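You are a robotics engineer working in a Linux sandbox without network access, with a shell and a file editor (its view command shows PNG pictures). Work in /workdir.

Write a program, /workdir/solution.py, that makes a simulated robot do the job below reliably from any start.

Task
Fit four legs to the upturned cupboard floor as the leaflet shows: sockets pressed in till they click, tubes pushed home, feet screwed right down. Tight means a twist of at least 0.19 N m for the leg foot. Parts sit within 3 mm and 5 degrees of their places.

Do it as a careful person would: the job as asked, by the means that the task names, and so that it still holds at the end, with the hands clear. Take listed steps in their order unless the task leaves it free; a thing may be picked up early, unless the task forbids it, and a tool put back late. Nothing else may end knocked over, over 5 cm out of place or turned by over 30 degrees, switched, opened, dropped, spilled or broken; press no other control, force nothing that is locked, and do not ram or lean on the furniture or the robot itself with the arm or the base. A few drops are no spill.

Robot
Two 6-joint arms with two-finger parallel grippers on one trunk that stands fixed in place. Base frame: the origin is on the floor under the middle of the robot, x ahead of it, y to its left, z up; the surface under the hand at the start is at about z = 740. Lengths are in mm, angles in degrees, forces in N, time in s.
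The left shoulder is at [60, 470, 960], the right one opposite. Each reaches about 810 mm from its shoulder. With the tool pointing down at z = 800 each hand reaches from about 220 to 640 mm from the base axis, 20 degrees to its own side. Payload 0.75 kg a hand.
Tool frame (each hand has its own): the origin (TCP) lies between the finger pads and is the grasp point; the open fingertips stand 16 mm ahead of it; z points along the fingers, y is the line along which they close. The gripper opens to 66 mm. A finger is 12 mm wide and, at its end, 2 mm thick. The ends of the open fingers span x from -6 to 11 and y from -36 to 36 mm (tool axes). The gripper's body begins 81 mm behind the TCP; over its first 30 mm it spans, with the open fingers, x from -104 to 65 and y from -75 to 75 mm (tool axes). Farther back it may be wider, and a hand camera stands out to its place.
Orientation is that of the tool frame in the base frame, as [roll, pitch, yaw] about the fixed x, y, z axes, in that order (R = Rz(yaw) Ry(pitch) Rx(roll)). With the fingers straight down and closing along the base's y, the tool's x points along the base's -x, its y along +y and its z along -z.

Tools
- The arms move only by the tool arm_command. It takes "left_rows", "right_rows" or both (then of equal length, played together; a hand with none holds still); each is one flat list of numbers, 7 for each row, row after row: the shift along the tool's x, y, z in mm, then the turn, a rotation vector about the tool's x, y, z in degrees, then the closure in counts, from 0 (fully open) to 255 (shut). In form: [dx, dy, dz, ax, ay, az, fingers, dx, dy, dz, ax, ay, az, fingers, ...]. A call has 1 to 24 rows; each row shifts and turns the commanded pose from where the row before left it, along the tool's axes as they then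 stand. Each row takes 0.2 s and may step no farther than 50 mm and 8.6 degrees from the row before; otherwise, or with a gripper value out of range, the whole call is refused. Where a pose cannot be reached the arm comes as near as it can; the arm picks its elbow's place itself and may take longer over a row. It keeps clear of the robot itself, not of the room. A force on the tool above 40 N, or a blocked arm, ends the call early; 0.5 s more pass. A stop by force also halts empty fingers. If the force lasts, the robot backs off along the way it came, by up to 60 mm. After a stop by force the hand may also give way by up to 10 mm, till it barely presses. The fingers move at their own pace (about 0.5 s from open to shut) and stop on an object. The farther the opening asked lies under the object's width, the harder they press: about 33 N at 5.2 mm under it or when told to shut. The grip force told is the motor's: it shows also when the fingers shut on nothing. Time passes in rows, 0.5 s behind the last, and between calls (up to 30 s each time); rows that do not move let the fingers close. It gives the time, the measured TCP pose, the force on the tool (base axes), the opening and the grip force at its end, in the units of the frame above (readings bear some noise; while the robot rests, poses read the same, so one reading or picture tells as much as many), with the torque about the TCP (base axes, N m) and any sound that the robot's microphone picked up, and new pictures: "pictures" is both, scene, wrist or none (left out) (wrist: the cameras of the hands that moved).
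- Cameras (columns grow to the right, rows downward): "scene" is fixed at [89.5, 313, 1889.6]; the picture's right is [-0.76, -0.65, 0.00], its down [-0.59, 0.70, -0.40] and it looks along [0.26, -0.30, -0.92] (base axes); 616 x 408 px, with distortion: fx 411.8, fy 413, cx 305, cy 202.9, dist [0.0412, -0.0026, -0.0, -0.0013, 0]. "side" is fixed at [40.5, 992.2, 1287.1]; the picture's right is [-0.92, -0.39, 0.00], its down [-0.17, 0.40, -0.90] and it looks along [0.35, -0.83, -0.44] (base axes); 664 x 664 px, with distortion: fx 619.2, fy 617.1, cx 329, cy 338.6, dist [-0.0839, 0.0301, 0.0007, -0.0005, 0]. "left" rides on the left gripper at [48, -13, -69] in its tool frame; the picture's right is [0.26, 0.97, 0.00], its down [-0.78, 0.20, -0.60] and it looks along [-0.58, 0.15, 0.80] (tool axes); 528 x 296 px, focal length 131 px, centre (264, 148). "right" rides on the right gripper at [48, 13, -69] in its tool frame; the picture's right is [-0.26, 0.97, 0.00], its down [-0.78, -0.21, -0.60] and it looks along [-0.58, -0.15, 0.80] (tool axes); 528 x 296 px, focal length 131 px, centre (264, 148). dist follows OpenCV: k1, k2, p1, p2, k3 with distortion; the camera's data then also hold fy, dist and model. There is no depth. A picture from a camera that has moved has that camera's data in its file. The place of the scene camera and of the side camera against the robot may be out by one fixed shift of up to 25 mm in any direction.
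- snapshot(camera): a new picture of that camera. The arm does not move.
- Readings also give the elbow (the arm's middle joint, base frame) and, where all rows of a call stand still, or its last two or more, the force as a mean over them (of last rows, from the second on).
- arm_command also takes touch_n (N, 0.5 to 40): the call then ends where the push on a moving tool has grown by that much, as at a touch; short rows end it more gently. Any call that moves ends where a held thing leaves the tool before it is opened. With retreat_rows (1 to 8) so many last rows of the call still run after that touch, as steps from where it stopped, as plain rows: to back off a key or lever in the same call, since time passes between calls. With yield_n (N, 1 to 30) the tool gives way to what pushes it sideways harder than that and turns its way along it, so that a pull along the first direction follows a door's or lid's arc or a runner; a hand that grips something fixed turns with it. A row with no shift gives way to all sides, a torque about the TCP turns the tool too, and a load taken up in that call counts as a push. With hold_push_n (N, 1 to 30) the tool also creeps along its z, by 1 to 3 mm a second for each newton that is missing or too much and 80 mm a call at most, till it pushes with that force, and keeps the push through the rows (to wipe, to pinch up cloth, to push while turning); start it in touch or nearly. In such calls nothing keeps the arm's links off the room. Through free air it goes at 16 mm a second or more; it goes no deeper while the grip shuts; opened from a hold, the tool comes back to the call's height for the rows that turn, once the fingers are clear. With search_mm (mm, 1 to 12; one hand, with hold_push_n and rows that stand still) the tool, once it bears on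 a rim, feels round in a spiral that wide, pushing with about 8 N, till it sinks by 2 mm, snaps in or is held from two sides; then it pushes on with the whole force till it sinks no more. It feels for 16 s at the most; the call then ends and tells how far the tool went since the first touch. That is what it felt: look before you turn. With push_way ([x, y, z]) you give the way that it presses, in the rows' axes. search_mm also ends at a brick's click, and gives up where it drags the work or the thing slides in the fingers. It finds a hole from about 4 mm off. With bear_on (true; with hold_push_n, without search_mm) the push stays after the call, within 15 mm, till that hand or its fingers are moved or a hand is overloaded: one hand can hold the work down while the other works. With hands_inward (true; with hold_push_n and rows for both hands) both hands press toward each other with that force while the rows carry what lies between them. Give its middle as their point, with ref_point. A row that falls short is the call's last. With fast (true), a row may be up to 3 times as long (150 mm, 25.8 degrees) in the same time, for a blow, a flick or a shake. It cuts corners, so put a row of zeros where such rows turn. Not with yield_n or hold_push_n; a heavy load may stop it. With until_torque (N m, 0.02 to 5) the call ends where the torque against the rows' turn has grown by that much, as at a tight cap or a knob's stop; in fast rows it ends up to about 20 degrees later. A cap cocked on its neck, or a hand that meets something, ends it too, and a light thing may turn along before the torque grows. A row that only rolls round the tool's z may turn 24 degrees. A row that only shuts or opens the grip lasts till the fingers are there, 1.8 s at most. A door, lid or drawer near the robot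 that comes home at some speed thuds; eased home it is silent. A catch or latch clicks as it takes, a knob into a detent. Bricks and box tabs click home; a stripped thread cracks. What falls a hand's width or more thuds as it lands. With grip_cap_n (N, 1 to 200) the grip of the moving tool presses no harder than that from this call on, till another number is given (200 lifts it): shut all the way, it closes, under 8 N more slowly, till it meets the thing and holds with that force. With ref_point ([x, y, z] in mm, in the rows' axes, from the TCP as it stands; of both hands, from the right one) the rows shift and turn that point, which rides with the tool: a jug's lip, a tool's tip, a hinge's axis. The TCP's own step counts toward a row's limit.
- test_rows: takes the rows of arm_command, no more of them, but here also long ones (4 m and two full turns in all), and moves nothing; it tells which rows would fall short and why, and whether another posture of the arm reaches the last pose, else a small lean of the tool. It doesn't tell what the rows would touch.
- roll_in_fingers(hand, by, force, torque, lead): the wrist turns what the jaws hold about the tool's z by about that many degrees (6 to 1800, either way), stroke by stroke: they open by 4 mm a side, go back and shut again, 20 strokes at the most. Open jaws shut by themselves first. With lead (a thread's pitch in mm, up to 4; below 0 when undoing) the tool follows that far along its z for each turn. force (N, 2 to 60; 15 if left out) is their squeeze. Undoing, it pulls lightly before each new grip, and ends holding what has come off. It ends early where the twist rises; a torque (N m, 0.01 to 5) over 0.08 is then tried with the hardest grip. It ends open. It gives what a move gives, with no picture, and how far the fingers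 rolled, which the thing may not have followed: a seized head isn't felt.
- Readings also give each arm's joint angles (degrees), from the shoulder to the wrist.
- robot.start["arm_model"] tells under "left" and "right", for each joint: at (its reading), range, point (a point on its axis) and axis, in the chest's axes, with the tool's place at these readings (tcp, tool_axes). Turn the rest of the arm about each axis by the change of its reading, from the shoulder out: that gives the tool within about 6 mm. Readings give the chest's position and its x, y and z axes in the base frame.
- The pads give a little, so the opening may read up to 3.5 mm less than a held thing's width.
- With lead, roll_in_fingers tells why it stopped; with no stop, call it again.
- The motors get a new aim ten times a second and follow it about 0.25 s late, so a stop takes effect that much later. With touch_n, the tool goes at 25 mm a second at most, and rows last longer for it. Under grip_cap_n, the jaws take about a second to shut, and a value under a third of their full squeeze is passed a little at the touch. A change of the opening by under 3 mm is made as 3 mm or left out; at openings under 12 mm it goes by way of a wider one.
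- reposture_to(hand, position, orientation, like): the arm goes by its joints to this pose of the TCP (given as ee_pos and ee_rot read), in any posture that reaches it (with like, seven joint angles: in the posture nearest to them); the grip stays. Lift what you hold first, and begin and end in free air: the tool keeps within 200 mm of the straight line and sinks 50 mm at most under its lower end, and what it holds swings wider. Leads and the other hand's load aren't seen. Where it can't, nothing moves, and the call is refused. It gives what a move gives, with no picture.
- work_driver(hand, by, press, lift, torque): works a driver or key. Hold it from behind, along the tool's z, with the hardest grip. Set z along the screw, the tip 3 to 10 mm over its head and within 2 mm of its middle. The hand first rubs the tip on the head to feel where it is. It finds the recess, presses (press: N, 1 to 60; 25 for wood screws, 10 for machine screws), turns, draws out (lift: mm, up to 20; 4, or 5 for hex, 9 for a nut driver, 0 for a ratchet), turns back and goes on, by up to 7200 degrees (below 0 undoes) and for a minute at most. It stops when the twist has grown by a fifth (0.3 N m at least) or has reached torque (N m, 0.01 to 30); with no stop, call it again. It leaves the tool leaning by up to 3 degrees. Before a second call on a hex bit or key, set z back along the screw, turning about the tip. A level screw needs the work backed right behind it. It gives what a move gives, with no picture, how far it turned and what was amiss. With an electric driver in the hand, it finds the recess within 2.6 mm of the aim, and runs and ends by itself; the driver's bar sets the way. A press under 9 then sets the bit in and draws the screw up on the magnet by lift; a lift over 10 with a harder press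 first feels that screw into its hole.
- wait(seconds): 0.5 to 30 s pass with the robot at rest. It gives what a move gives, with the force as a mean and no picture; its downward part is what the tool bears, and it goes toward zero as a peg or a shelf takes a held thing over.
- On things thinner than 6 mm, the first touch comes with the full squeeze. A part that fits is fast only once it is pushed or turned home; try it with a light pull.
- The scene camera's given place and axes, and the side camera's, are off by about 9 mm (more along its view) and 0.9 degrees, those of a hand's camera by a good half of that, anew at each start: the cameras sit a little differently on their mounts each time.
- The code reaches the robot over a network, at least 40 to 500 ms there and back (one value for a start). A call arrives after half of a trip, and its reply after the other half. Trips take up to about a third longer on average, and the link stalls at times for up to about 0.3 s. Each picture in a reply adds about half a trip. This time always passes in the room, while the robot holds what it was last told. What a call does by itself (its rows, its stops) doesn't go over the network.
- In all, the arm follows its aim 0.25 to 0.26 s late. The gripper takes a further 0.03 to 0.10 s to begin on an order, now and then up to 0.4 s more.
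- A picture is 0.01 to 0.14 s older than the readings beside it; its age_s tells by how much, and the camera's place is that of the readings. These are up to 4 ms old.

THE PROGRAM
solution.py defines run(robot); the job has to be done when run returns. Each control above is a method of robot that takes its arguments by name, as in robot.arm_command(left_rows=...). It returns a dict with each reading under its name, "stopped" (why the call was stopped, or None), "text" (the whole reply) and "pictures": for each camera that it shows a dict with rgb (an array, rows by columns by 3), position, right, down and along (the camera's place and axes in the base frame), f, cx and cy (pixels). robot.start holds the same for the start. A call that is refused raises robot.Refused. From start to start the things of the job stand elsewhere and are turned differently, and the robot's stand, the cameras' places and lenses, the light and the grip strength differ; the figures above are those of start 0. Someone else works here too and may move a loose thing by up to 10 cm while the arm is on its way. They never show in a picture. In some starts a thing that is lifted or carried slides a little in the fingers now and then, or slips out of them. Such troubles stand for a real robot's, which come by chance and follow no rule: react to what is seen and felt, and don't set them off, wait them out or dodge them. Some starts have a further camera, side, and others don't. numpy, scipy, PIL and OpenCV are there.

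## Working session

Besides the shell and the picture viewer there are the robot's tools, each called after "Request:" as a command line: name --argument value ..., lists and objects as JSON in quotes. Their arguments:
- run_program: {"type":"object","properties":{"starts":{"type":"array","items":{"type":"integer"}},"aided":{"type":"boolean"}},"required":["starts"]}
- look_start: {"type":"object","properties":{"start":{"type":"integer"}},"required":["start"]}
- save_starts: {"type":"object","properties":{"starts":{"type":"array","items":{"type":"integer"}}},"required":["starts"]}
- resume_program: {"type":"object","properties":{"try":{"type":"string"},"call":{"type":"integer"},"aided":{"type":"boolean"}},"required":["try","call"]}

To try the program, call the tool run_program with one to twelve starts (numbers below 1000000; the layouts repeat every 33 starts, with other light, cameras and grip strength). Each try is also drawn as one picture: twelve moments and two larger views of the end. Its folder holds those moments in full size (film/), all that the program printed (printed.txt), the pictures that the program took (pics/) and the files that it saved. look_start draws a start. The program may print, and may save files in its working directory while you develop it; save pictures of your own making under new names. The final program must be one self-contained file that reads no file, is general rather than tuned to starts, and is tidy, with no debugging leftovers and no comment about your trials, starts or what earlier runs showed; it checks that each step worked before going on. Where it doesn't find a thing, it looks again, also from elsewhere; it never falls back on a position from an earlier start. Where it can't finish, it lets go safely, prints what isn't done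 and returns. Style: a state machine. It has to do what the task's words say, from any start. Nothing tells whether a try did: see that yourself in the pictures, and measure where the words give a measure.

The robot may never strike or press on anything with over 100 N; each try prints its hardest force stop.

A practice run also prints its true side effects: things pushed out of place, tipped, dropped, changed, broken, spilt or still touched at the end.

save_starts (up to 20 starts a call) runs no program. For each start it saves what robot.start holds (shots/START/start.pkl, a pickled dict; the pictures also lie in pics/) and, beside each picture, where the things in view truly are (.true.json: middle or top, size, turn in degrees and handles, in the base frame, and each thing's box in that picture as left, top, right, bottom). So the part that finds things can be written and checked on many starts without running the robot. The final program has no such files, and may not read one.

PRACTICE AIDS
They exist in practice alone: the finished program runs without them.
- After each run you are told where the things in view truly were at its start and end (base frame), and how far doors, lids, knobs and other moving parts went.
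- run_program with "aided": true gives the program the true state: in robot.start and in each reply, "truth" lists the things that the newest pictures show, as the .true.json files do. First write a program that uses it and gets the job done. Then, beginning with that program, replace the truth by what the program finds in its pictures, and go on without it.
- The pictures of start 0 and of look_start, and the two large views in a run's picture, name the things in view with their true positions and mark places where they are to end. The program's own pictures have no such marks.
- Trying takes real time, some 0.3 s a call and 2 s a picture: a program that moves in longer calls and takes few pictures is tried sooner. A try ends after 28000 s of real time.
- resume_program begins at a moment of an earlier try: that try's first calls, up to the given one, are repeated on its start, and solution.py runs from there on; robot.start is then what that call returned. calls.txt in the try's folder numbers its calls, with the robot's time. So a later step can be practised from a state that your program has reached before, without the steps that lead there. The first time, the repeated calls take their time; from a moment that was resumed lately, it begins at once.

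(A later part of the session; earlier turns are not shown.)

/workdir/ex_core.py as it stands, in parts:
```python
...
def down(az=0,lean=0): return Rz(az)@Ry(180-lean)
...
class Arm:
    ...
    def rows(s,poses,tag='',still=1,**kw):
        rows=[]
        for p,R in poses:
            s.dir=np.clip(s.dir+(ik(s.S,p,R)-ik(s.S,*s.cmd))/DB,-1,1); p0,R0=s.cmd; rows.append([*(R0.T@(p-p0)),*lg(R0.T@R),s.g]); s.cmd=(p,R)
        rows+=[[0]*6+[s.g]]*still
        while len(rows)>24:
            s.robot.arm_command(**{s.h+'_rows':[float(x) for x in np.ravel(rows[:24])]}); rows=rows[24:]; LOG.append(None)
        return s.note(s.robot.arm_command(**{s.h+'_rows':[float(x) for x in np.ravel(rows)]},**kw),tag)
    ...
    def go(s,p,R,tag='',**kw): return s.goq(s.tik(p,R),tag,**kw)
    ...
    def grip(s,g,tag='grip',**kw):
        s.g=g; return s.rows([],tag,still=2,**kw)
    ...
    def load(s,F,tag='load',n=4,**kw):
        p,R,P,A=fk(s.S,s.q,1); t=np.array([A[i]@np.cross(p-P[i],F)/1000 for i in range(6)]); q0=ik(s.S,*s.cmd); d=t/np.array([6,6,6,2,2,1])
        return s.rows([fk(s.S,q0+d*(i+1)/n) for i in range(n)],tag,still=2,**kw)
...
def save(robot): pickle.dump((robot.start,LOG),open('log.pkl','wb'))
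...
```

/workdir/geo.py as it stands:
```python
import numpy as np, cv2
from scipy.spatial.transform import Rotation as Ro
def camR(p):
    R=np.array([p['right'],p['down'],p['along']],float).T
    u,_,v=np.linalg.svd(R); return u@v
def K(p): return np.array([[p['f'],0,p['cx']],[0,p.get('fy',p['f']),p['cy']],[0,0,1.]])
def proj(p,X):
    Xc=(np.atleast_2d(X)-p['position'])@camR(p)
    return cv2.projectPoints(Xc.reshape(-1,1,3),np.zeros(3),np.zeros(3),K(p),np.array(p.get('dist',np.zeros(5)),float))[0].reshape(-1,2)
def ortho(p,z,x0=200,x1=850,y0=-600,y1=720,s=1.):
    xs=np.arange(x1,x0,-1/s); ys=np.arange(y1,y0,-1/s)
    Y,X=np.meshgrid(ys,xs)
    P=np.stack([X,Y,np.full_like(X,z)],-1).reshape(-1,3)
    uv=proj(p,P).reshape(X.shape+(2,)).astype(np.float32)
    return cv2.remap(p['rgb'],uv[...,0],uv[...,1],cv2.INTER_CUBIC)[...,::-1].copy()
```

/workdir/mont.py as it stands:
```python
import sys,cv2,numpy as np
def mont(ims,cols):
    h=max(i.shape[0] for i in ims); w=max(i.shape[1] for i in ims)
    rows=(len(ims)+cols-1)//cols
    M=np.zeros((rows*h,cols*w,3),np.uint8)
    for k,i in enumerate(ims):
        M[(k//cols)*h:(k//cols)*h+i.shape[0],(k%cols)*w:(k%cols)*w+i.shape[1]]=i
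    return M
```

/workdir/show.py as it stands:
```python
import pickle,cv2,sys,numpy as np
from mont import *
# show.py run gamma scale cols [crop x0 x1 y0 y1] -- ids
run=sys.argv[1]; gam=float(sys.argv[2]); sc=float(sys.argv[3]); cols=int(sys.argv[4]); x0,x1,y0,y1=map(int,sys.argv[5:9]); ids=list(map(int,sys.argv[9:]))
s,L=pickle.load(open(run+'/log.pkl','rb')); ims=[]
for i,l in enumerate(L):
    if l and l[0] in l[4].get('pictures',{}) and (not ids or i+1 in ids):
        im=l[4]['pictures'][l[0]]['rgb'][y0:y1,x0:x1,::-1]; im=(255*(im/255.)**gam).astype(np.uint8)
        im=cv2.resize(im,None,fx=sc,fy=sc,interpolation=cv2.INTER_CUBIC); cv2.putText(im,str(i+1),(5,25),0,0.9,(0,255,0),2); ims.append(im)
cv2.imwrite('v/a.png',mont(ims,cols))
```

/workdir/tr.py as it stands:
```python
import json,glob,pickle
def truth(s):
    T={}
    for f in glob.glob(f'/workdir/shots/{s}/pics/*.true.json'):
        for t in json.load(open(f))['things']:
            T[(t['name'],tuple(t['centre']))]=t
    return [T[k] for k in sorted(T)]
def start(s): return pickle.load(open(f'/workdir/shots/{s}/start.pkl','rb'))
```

View /workdir/v/a.png

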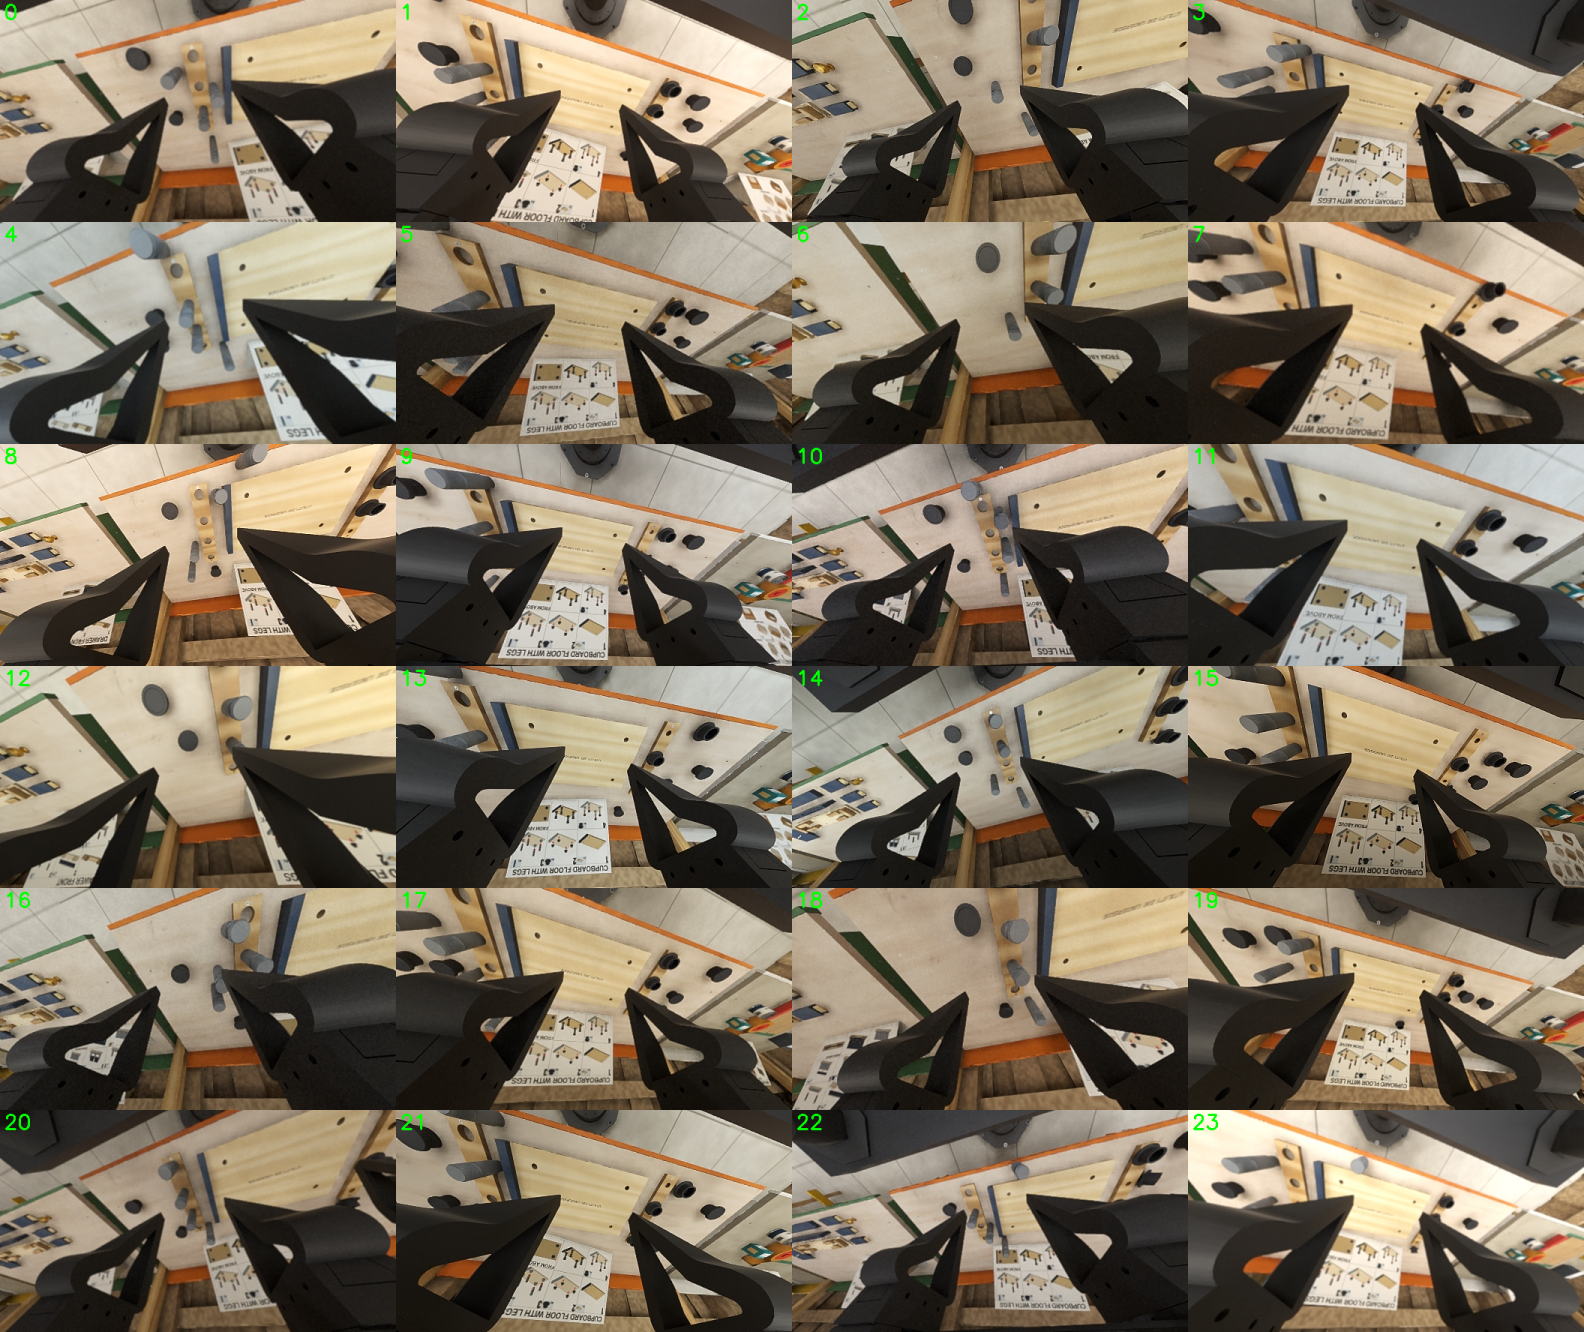

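```bash
cd /workdir && python3 -c "
from tr import *
from geo import *
import numpy as np
from scipy.spatial.transform import Rotation as Ro
np.set_printoptions(precision=1,suppress=True,linewidth=200)
for s in range(33):
    T=truth(s); P=[t for t in T if 'panel' in t['name']][0]; L=[t for t in T if 'leaflet' in t['name']]
    S=start(s); o=[]
    for h in ('left','right'):
        p=S['pictures'][h]; Rt=Ro.from_euler('xyz',S[h+'_ee_rot'],degrees=True).as_matrix()
        o.append((p['f'],p['rgb'].shape[:2],Rt.T@(p['position']-S[h+'_ee_pos']),p.get('dist')))
    sc=S['pictures']['scene']
    print(s,[[int(a-b) for a,b in zip(l['centre'][:2],P['centre'])]+[l['yaw']] for l in L],o[0][0],o[1][0],o[0][1],o[0][2],o[0][3],sc['position'],sc['f'],'side' in S['pictures'])
print(set(t['name'] for s in range(33) for t in truth(s)))
"
```

```text
0 [] 131.4 131.4 (296, 528) [ 47.9 -12.7 -69.5] None [  89.5  313.  1889.6] 411.8 True
1 [[290, -40, -100.0]] 131.4 131.4 (296, 528) [ 47.8 -13.  -69.1] None [ 203.4  422.8 1824.7] 328.6 True
2 [] 131.4 131.4 (296, 528) [ 47.7 -12.8 -69.4] None [  63.3  110.7 1851.8] 467.5 True
3 [] 131.4 131.4 (296, 528) [ 48.  -12.6 -69.3] None [ 109.2  132.7 1846.5] 423.7 True
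4 [] 131.4 131.4 (296, 528) [ 47.9 -12.4 -69.2] None [ 166.3  349.3 1854.8] 359.6 True
5 [] 131.4 131.4 (296, 528) [ 47.5 -12.6 -69.4] None [ 241.9  222.1 1870.5] 363.7 True
6 [] 131.4 131.4 (296, 528) [ 47.5 -12.5 -69.1] None [ 263.6  298.8 1804. ] 301.2 True
7 [[297, -71, -91.0]] 131.4 131.4 (296, 528) [ 47.7 -12.4 -69.2] None [ 191.8  281.9 1829.7] 330.8 True
8 [] 131.4 131.4 (296, 528) [ 48.2 -12.6 -69.4] None [ 467.7   93.2 1840.7] 340.0 True
9 [] 131.4 131.4 (296, 528) [ 47.9 -12.8 -69.1] None [ 239.8   56.6 1877.9] 358.6 True
10 [] 131.4 131.4 (296, 528) [ 47.7 -12.7 -69.1] None [ 432.9   65.8 1875.5] 359.3 True
11 [] 131.4 131.4 (296, 528) [ 47.6 -12.7 -69.1] None [ 189.5 -115.6 1847.7] 382.2 True
12 [] 131.4 131.4 (296, 528) [ 47.7 -12.8 -69.4] None [ 155.1  -14.7 1832.4] 438.5 True
13 [] 131.4 131.4 (296, 528) [ 47.7 -12.6 -69.2] None [ 164.1  267.1 1866.4] 364.4 True
14 [] 131.4 131.4 (296, 528) [ 47.7 -12.6 -69.4] None [ 183.8  279.8 1829. ] 350.1 True
15 [] 131.4 131.4 (296, 528) [ 47.7 -12.9 -69.4] None [ 334.9  350.  1924.8] 339.3 True
16 [] 131.4 131.4 (296, 528) [ 47.7 -12.8 -69.1] None [ 242.   155.3 1876.5] 324.4 True
17 [] 131.4 131.4 (296, 528) [ 47.7 -12.6 -69.1] None [ 132.5  247.7 1861.2] 339.8 True
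18 [[319, 30, -99.0]] 131.4 131.4 (296, 528) [ 47.9 -12.7 -69.2] None [ 111.1 -199.7 1807.7] 397.1 True
19 [] 131.4 131.4 (296, 528) [ 47.6 -12.8 -69.4] None [  91.2  333.4 1819.6] 348.3 True
20 [[338, -89, -78.0]] 131.4 131.4 (296, 528) [ 47.9 -12.9 -69.5] None [ 528.4 -108.2 1847.4] 365.5 True
21 [] 131.4 131.4 (296, 528) [ 47.9 -12.5 -69.4] None [ 142.4  401.1 1839.2] 346.7 True
22 [] 131.4 131.4 (296, 528) [ 48.1 -12.3 -69.4] None [ 203.2   58.6 1805.5] 420.9 True
23 [] 131.4 131.4 (296, 528) [ 47.7 -12.5 -69.3] None [ 541.3  -95.1 1884.1] 361.7 True
24 [[309, -82, -80.0]] 131.4 131.4 (296, 528) [ 47.8 -12.5 -69.3] None [ 622.  -150.4 1883. ] 430.8 True
25 [] 131.4 131.4 (296, 528) [ 47.8 -12.8 -69.5] None [ 166.6   60.8 1836. ] 434.3 True
26 [] 131.4 131.4 (296, 528) [ 47.7 -12.6 -69.5] None [ 229.9  199.9 1849.5] 402.6 True
27 [] 131.4 131.4 (296, 528) [ 47.6 -12.7 -69.2] None [ 255.5  292.5 1810.9] 336.9 True
28 [] 131.4 131.4 (296, 528) [ 47.5 -12.5 -69.4] None [ 116.1  179.6 1869.8] 370.3 True
29 [] 131.4 131.4 (296, 528) [ 47.3 -12.3 -69.3] None [ 139.5  155.2 1801. ] 412.3 True
30 [] 131.4 131.4 (296, 528) [ 47.7 -12.9 -69.5] None [ 249.6 -145.5 1866.5] 444.6 True
31 [] 131.4 131.4 (296, 528) [ 47.5 -12.7 -69.3] None [  75.7  112.8 1855.1] 475.6 True
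32 [] 131.4 131.4 (296, 528) [ 47.7 -12.6 -69.4] None [ 192.5  299.4 1876.3] 340.7 True
{'leg socket', 'leg foot', 'cupboard floor panel', 'leaflet', 'leg tube'}
```

```bash
cd /workdir && python3 -c "
from tr import *
from mont import mont
import cv2,numpy as np
ims=[]
for s in range(0,20):
    p=start(s)['pictures']['scene']; im=p['rgb'][...,::-1].copy(); cv2.putText(im,str(s),(5,25),0,0.9,(0,255,0),2); ims.append(cv2.resize(im,None,fx=.62,fy=.62,interpolation=cv2.INTER_AREA))
cv2.imwrite('v/b.png',mont(ims,4))"
```

```text
(no output)
```

View /workdir/v/b.png

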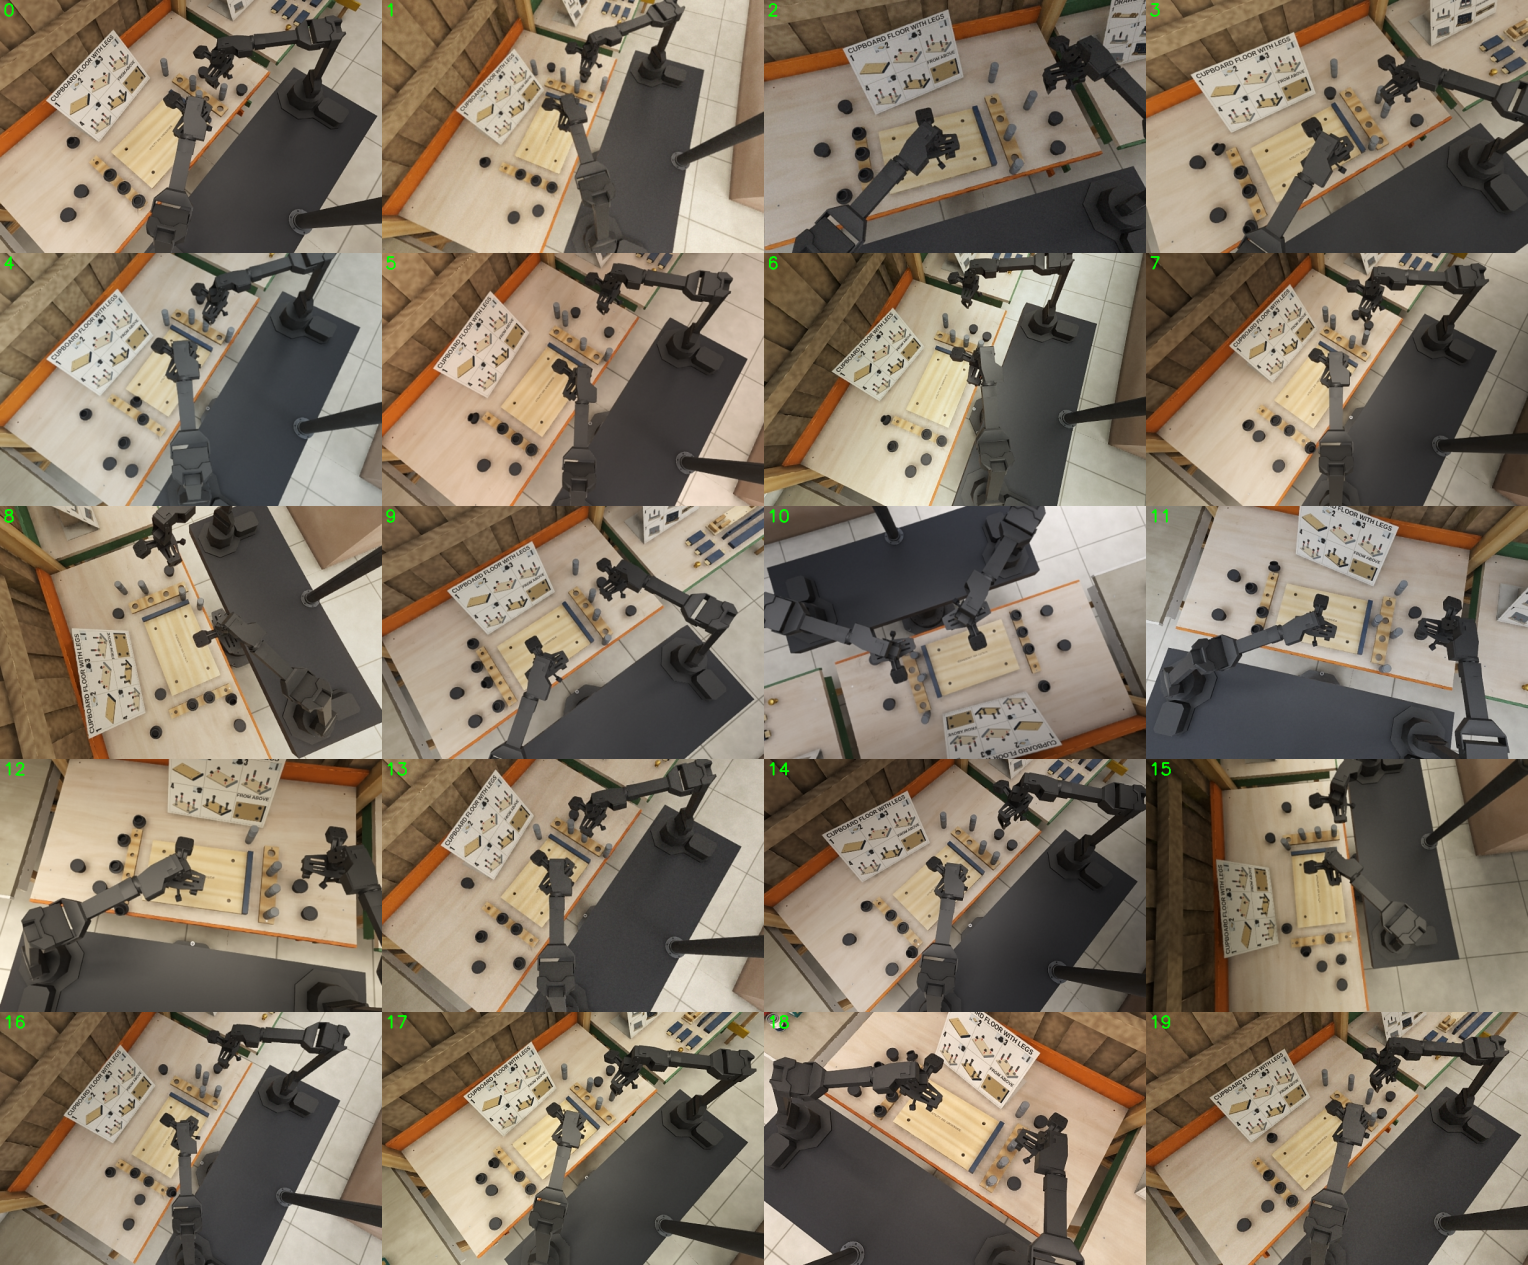

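```bash
cd /workdir && python3 -c "
import pickle
for r in ['003','005','006','007','008','013','011']:
    s,L=pickle.load(open('runs/%s_start0/log.pkl'%r,'rb'))
    print(r,[(i+1,l[0][0],l[1],round(l[4][l[0]+'_finger_gap']),round(l[4][l[0]+'_ee_pos'][2])) for i,l in enumerate(L) if l and l[0] in l[4].get('pictures',{}) and l[1]!='cal'])
"; python3 show.py runs/003_start0 0.7 1.5 2 0 528 0 296 47 50 71 74
```

```text
003 [(5, 'l', '', 66, 946), (47, 'l', 'sock', 66, 832), (49, 'l', 'sock', 66, 874), (50, 'l', 'sock', 66, 815), (53, 'l', 'foot', 66, 890), (55, 'l', 'park', 66, 892), (70, 'r', 'tube', 66, 947), (71, 'r', 'tube', 66, 894), (74, 'r', 'tube', 66, 888), (76, 'r', 'park', 66, 1051)]
005 [(12, 'l', 'fine', 66, 781), (13, 'l', 'grip', 39, 781), (14, 'l', 'lift', 39, 847), (15, 'l', '', 39, 865), (17, 'r', '', 66, 877), (19, 'r', 'seen', 66, 876), (25, 'l', 'fine', 39, 802), (37, 'l', 'look', 38, 783), (40, 'l', 'up', 66, 824)]
006 [(14, 'l', 'look', 0, 780), (16, 'l', 'grip', 66, 825), (24, 'r', 'fine', 66, 846), (25, 'r', 'grip', 32, 846), (26, 'r', 'lift', 32, 984), (33, 'r', 'fine', 32, 873), (34, 'r', 'touch', 32, 868), (36, 'r', 'up', 66, 971), (39, 'l', '', 66, 902)]
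007 [(6, 'l', 'grip', 32, 865), (13, 'l', 'fine', 32, 907), (21, 'l', 'look', 32, 891), (29, 'l', 'look', 32, 890), (32, 'l', 'up', 66, 941), (37, 'l', 'fine', 66, 810), (39, 'l', 'fine', 66, 786), (40, 'l', 'grip', 54, 786), (41, 'l', 'lift', 54, 939), (45, 'l', 'fine', 54, 932), (52, 'l', 'look', 54, 908)]
008 [(5, 'l', 'look', 32, 898), (14, 'l', 'look', 32, 868), (21, 'l', 'look', 32, 868), (24, 'l', 'sink', 66, 930), (32, 'l', 'sink', 66, 784), (33, 'l', 'grip', 54, 784), (34, 'l', 'sink', 54, 936), (41, 'l', 'look', 54, 933), (48, 'l', 'look', 54, 915)]
013 [(1, 'l', 'unwind', 0, 780), (3, 'l', 'sink', 0, 824), (10, 'l', 'grip', 38, 785), (11, 'l', 'roll8', 38, 785), (12, 'l', 'roll-8', 38, 785), (13, 'l', 'sink', 38, 785), (14, 'l', 'sink', 38, 785), (15, 'l', 'sink', 38, 785), (19, 'l', 'sink', 66, 835), (28, 'r', 'grip', 32, 847), (34, 'r', 'sink', 32, 870), (36, 'r', 'sink', 66, 973), (45, 'l', 'grip', 32, 866), (53, 'l', 'look', 32, 900), (54, 'l', 'sink', 32, 892), (55, 'l', 'sink', 32, 892), (56, 'l', 'press', 32, 891), (57, 'l', 'press', 32, 891), (58, 'l', 'press', 32, 891), (59, 'l', 'press', 32, 891), (61, 'l', 'roll20', 32, 903), (62, 'l', 'sink', 32, 904), (63, 'l', 'sink', 32, 908), (64, 'l', 'sink', 32, 912), (65, 'l', 'sink', 32, 916)]
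011 [(2, 'l', 'grip', 54, 898), (4, 'l', 'roll120', 54, 897), (5, 'l', 'roll120', 54, 898), (8, 'l', 'grip', 54, 897), (9, 'l', 'press', 54, 897), (10, 'l', 'press', 54, 897), (11, 'l', 'press', 54, 897), (12, 'l', 'press', 54, 897), (13, 'l', 'roll60', 54, 897), (14, 'l', 'roll60', 54, 897), (15, 'l', 'press', 54, 897), (16, 'l', 'sink', 54, 897), (17, 'l', 'sink', 54, 898), (18, 'l', 'sink', 54, 898), (19, 'l', 'sink', 54, 900), (20, 'l', 'sink', 54, 900), (21, 'l', 'sink', 54, 902)]
```

View /workdir/v/a.png

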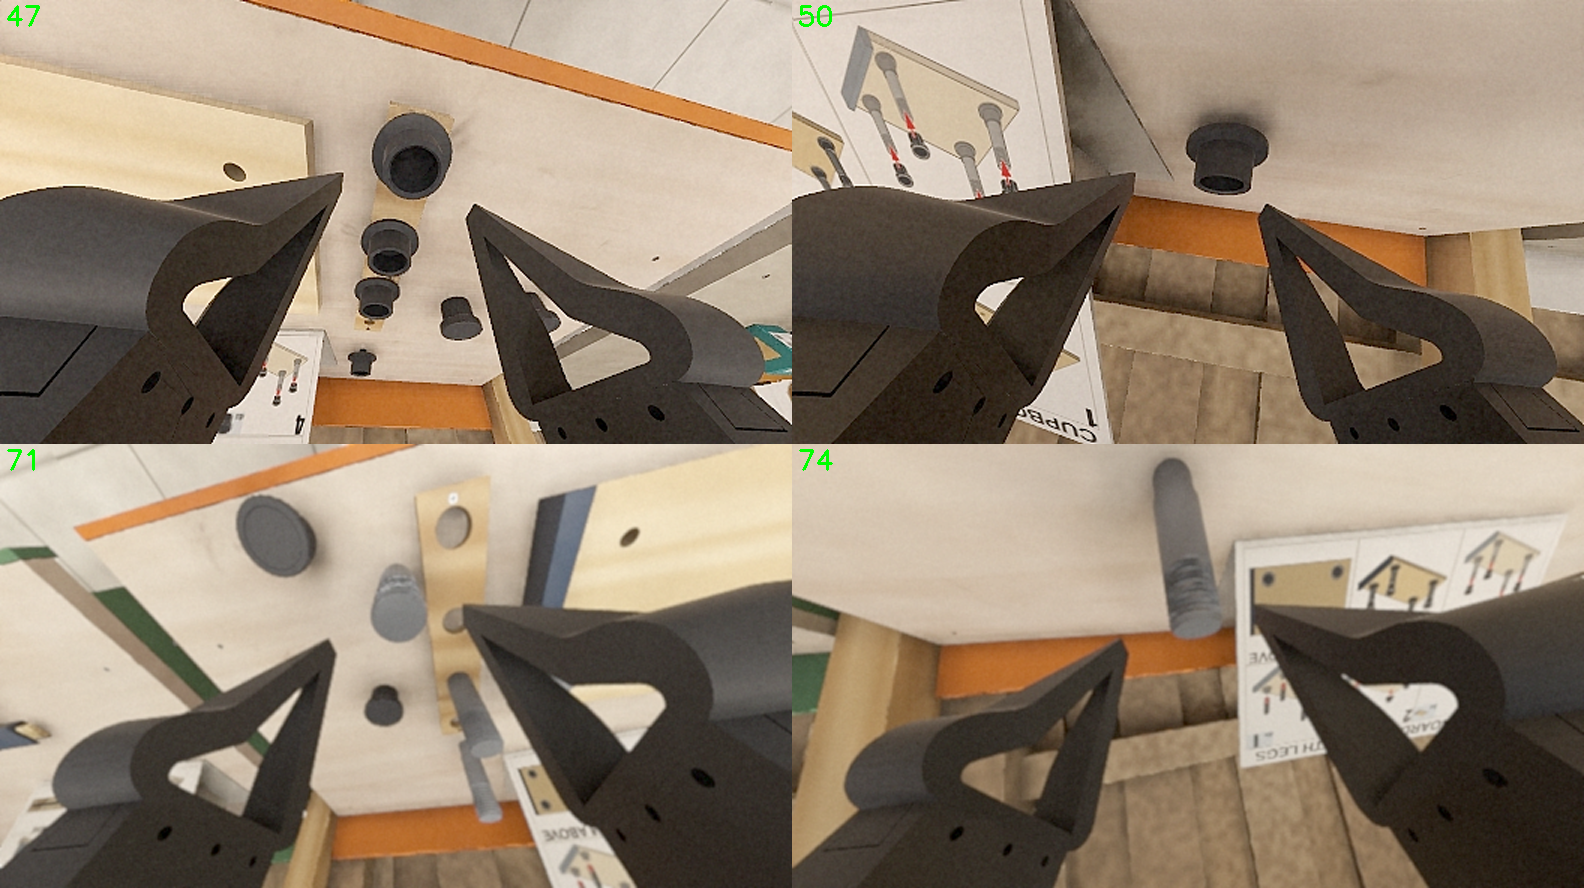

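```bash
cd /workdir && python3 - <<'E'
import pickle,cv2,numpy as np
from mont import mont
ims=[]
for r,i in [('005',12),('005',25),('005',37),('008',5),('008',14),('008',32),('008',41),('008',48)]:
    s,L=pickle.load(open('runs/%s_start0/log.pkl'%r,'rb')); l=L[i-1]
    im=l[4]['pictures'][l[0]]['rgb'][...,::-1]; im=(255*(im/255.)**.7).astype(np.uint8)
    im=cv2.resize(im,None,fx=1.5,fy=1.5,interpolation=cv2.INTER_CUBIC); cv2.putText(im,r+' '+str(i),(5,25),0,0.9,(0,255,0),2); ims.append(im)
cv2.imwrite('v/a.png',mont(ims,2))
E
```

```text
(no output)
```

View /workdir/v/a.png

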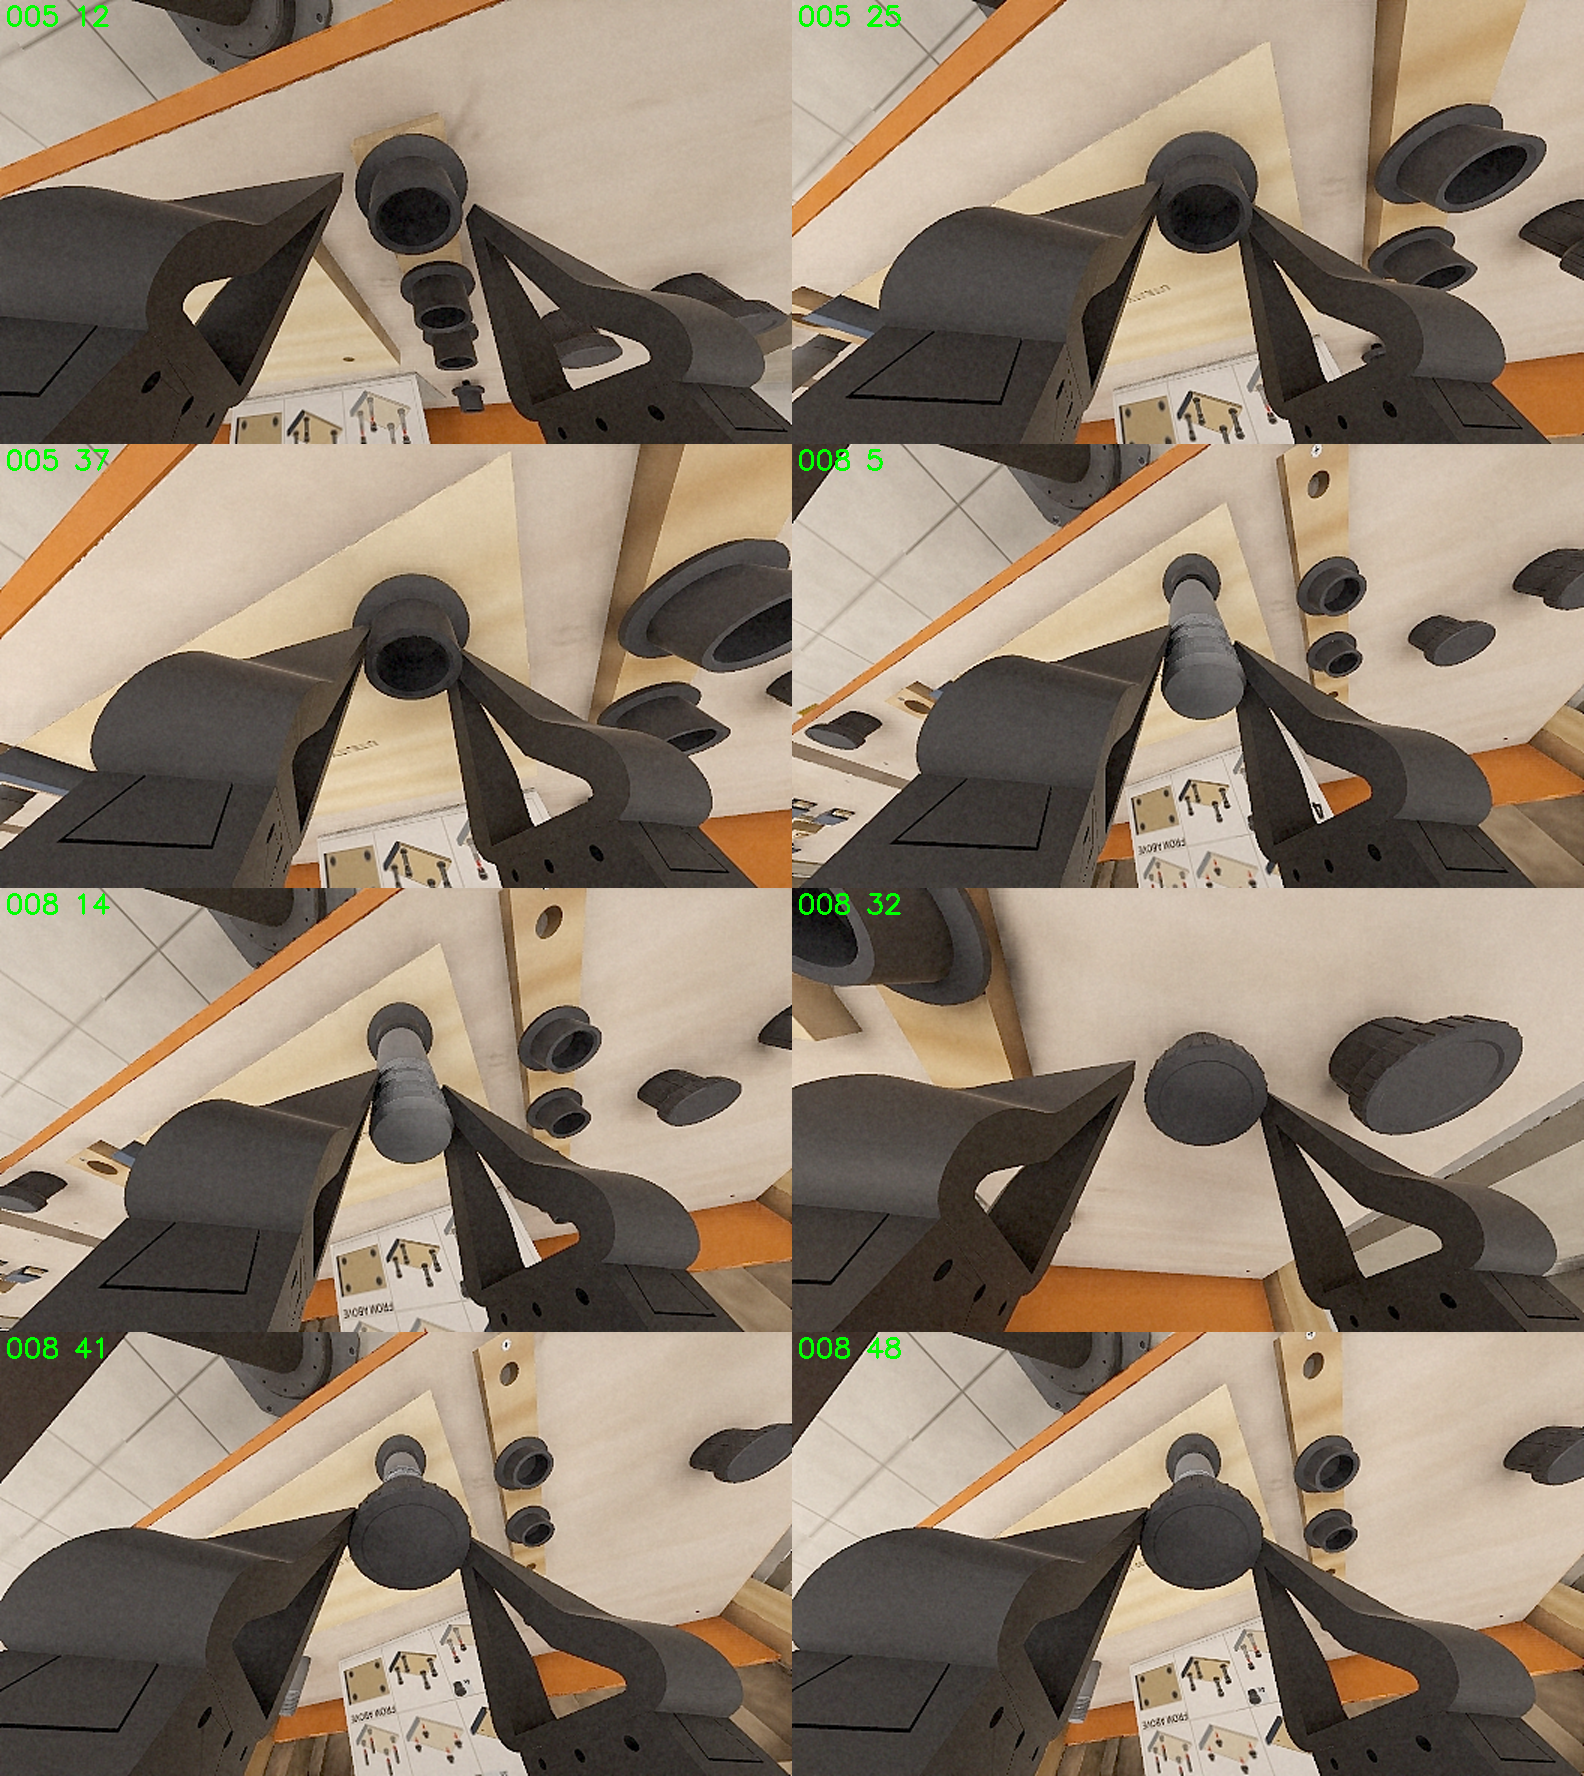

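```bash
cd /workdir && cat > ex1.py <<'E'

def run(robot):
    L=Arm(robot,'left'); Rr=Arm(robot,'right')
    L.go([330,40,960],down(0,0),'l')
    Rr.go([330,-230,930],down(90,60),'r',pictures='both')
    for az in (-45,-90,-135,-180):
        L.go([330,40,960],down(az if az>-170 else -179,0),'l')
        Rr.rows([],'v',pictures='both')
    L.go([330,40,960],down(-90,0),'l')
    for g in (60,110,160,255):
        L.grip(g,pictures='both')
    save(robot)
E
cat ex_core.py ex1.py > solution.py
```

```text
(no output)
```

Request:
run_program --starts '[0]' --aided true

```text
start 0: the program ran to its end; ended at 28 s after 15 calls; force stops 0; side effects: none; picture: runs/023_start0/film.png
truly, at the start (base frame, mm): leg tube middle [370.0, -288.0, 800.0], turned -32.0 degrees; leg tube middle [438.0, -185.0, 800.0], turned 93.0 degrees; leg tube middle [513.0, -230.0, 800.0], turned -90.0 degrees; leg tube middle [687.0, -216.0, 800.0], turned 116.0 degrees; leg socket middle [337.0, 345.0, 763.0], turned -90.0 degrees; leg foot middle [551.0, 469.0, 760.0], turned -7.0 degrees; leg socket middle [425.0, 345.0, 763.0], turned -90.0 degrees; leg foot middle [520.0, 565.0, 760.0], turned -49.0 degrees; leg socket middle [513.0, 345.0, 763.0], turned -90.0 degrees; leg foot middle [315.0, -378.0, 760.0], turned 99.0 degrees; leg socket middle [758.0, 349.0, 760.0], turned 98.0 degrees; leg foot middle [531.0, -339.0, 760.0], turned -80.0 degrees; cupboard floor panel middle [460.0, 59.0, 758.0], turned -90.0 degrees
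truly, at the end (base frame, mm): leg tube middle [370.0, -288.0, 800.0], turned -32.0 degrees; leg tube middle [438.0, -185.0, 800.0], turned 93.0 degrees; leg tube middle [513.0, -230.0, 800.0], turned -90.0 degrees; leg tube middle [687.0, -216.0, 800.0], turned 116.0 degrees; leg socket middle [337.0, 345.0, 763.0], turned -90.0 degrees; leg foot middle [551.0, 469.0, 760.0], turned -7.0 degrees; leg socket middle [425.0, 345.0, 763.0], turned -90.0 degrees; leg foot middle [520.0, 565.0, 760.0], turned -49.0 degrees; leg socket middle [513.0, 345.0, 763.0], turned -90.0 degrees; leg foot middle [315.0, -378.0, 760.0], turned 99.0 degrees; leg socket middle [758.0, 349.0, 760.0], turned 98.0 degrees; leg foot middle [531.0, -339.0, 760.0], turned -80.0 degrees; cupboard floor panel middle [460.0, 59.0, 758.0], turned -90.0 degrees
1 l l t2 P 329.1 39.3 966.1 z 0.5 -0.4 F -0.5 -1.4 3.2 M 0.09 0.00 0.09 q6 -58.2 e6 0.2 gap 66.0  
2 r r t6 P 330.7 -228.6 930.7 z -0.1 49.7 F 4.7 1.6 -1.1 M -0.14 -0.01 -0.04 q6 -129.2 e6 0.1 gap 66.0  
      pane 460,59,758 y-90 t0 740-776
3 l l t8 P 328.4 39.9 962.0 z 0.1 -0.1 F -4.6 6.2 -1.0 M 0.01 0.09 0.12 q6 -13.7 e6 0.6 gap 66.0  
4 r v t9 P 330.4 -228.8 930.7 z -0.1 49.7 F 4.4 1.6 -0.6 M -0.15 0.00 -0.06 q6 -129.2 e6 0.1 gap 66.0  
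      pane 460,59,758 y-90 t0 740-776
5 l l t12 P 329.5 39.2 961.8 z 0.3 -0.3 F 0.0 -1.7 1.1 M 0.01 0.05 0.10 q6 31.6 e6 0.4 gap 66.0  
6 r v t12 P 330.1 -228.9 930.4 z -0.1 49.7 F 3.4 1.5 -1.0 M -0.10 0.00 0.00 q6 -129.2 e6 0.1 gap 66.0  
      pane 460,59,758 y-90 t0 740-776
7 l l t15 P 328.6 40.1 960.9 z -0.1 0.1 F -7.0 10.4 -3.1 M -0.09 -0.02 0.13 q6 76.8 e6 0.1 gap 66.0  
8 r v t16 P 329.9 -229.1 930.3 z -0.1 49.8 F 3.0 1.4 -0.5 M -0.12 0.03 -0.03 q6 -129.4 e6 0.3 gap 66.0  
      pane 460,59,758 y-90 t0 740-776
9 l l t18 P 329.2 39.7 961.2 z 0.1 0.1 F -1.9 0.9 0.6 M 0.04 0.09 0.11 q6 120.5 e6 0.4 gap 66.0  
10 r v t19 P 329.8 -229.2 930.3 z -0.1 49.8 F 2.2 1.2 -0.9 M -0.09 -0.02 -0.05 q6 -129.4 e6 0.3 gap 66.0  
      pane 460,59,758 y-90 t0 740-776
11 l l t22 P 329.2 39.7 961.0 z 0.1 -0.0 F -2.6 4.9 -1.4 M -0.09 -0.02 -0.11 q6 32.2 e6 -0.2 gap 66.0  
12 l grip t23 P 329.1 38.7 960.3 z -0.0 -0.3 F 1.6 -3.3 1.4 M 0.12 -0.01 -0.06 q6 32.1 e6 -0.2 gap 50.0  
      pane 460,59,758 y-90 t0 740-776
13 l grip t25 P 328.3 40.7 960.3 z -0.2 0.2 F -3.9 6.3 -1.5 M -0.12 -0.02 -0.13 q6 32.0 e6 -0.1 gap 38.0  
      pane 460,59,758 y-90 t0 740-776
14 l grip t26 P 328.8 41.0 960.8 z -0.1 0.3 F -6.3 9.8 -3.1 M -0.12 0.01 0.08 q6 32.0 e6 -0.1 gap 25.0  
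      pane 460,59,758 y-90 t0 740-776
15 l grip t28 P 329.3 39.6 960.7 z 0.1 -0.1 F -0.7 0.1 0.3 M -0.09 0.02 0.04 q6 32.0 e6 -0.1 gap 0.0  
      pane 460,59,758 y-90 t0 740-776
```

```bash
cd /workdir && python3 show.py runs/023_start0 0.55 2.6 3 150 378 0 200 2 4 6 8 10
```

```text
(no output)
```

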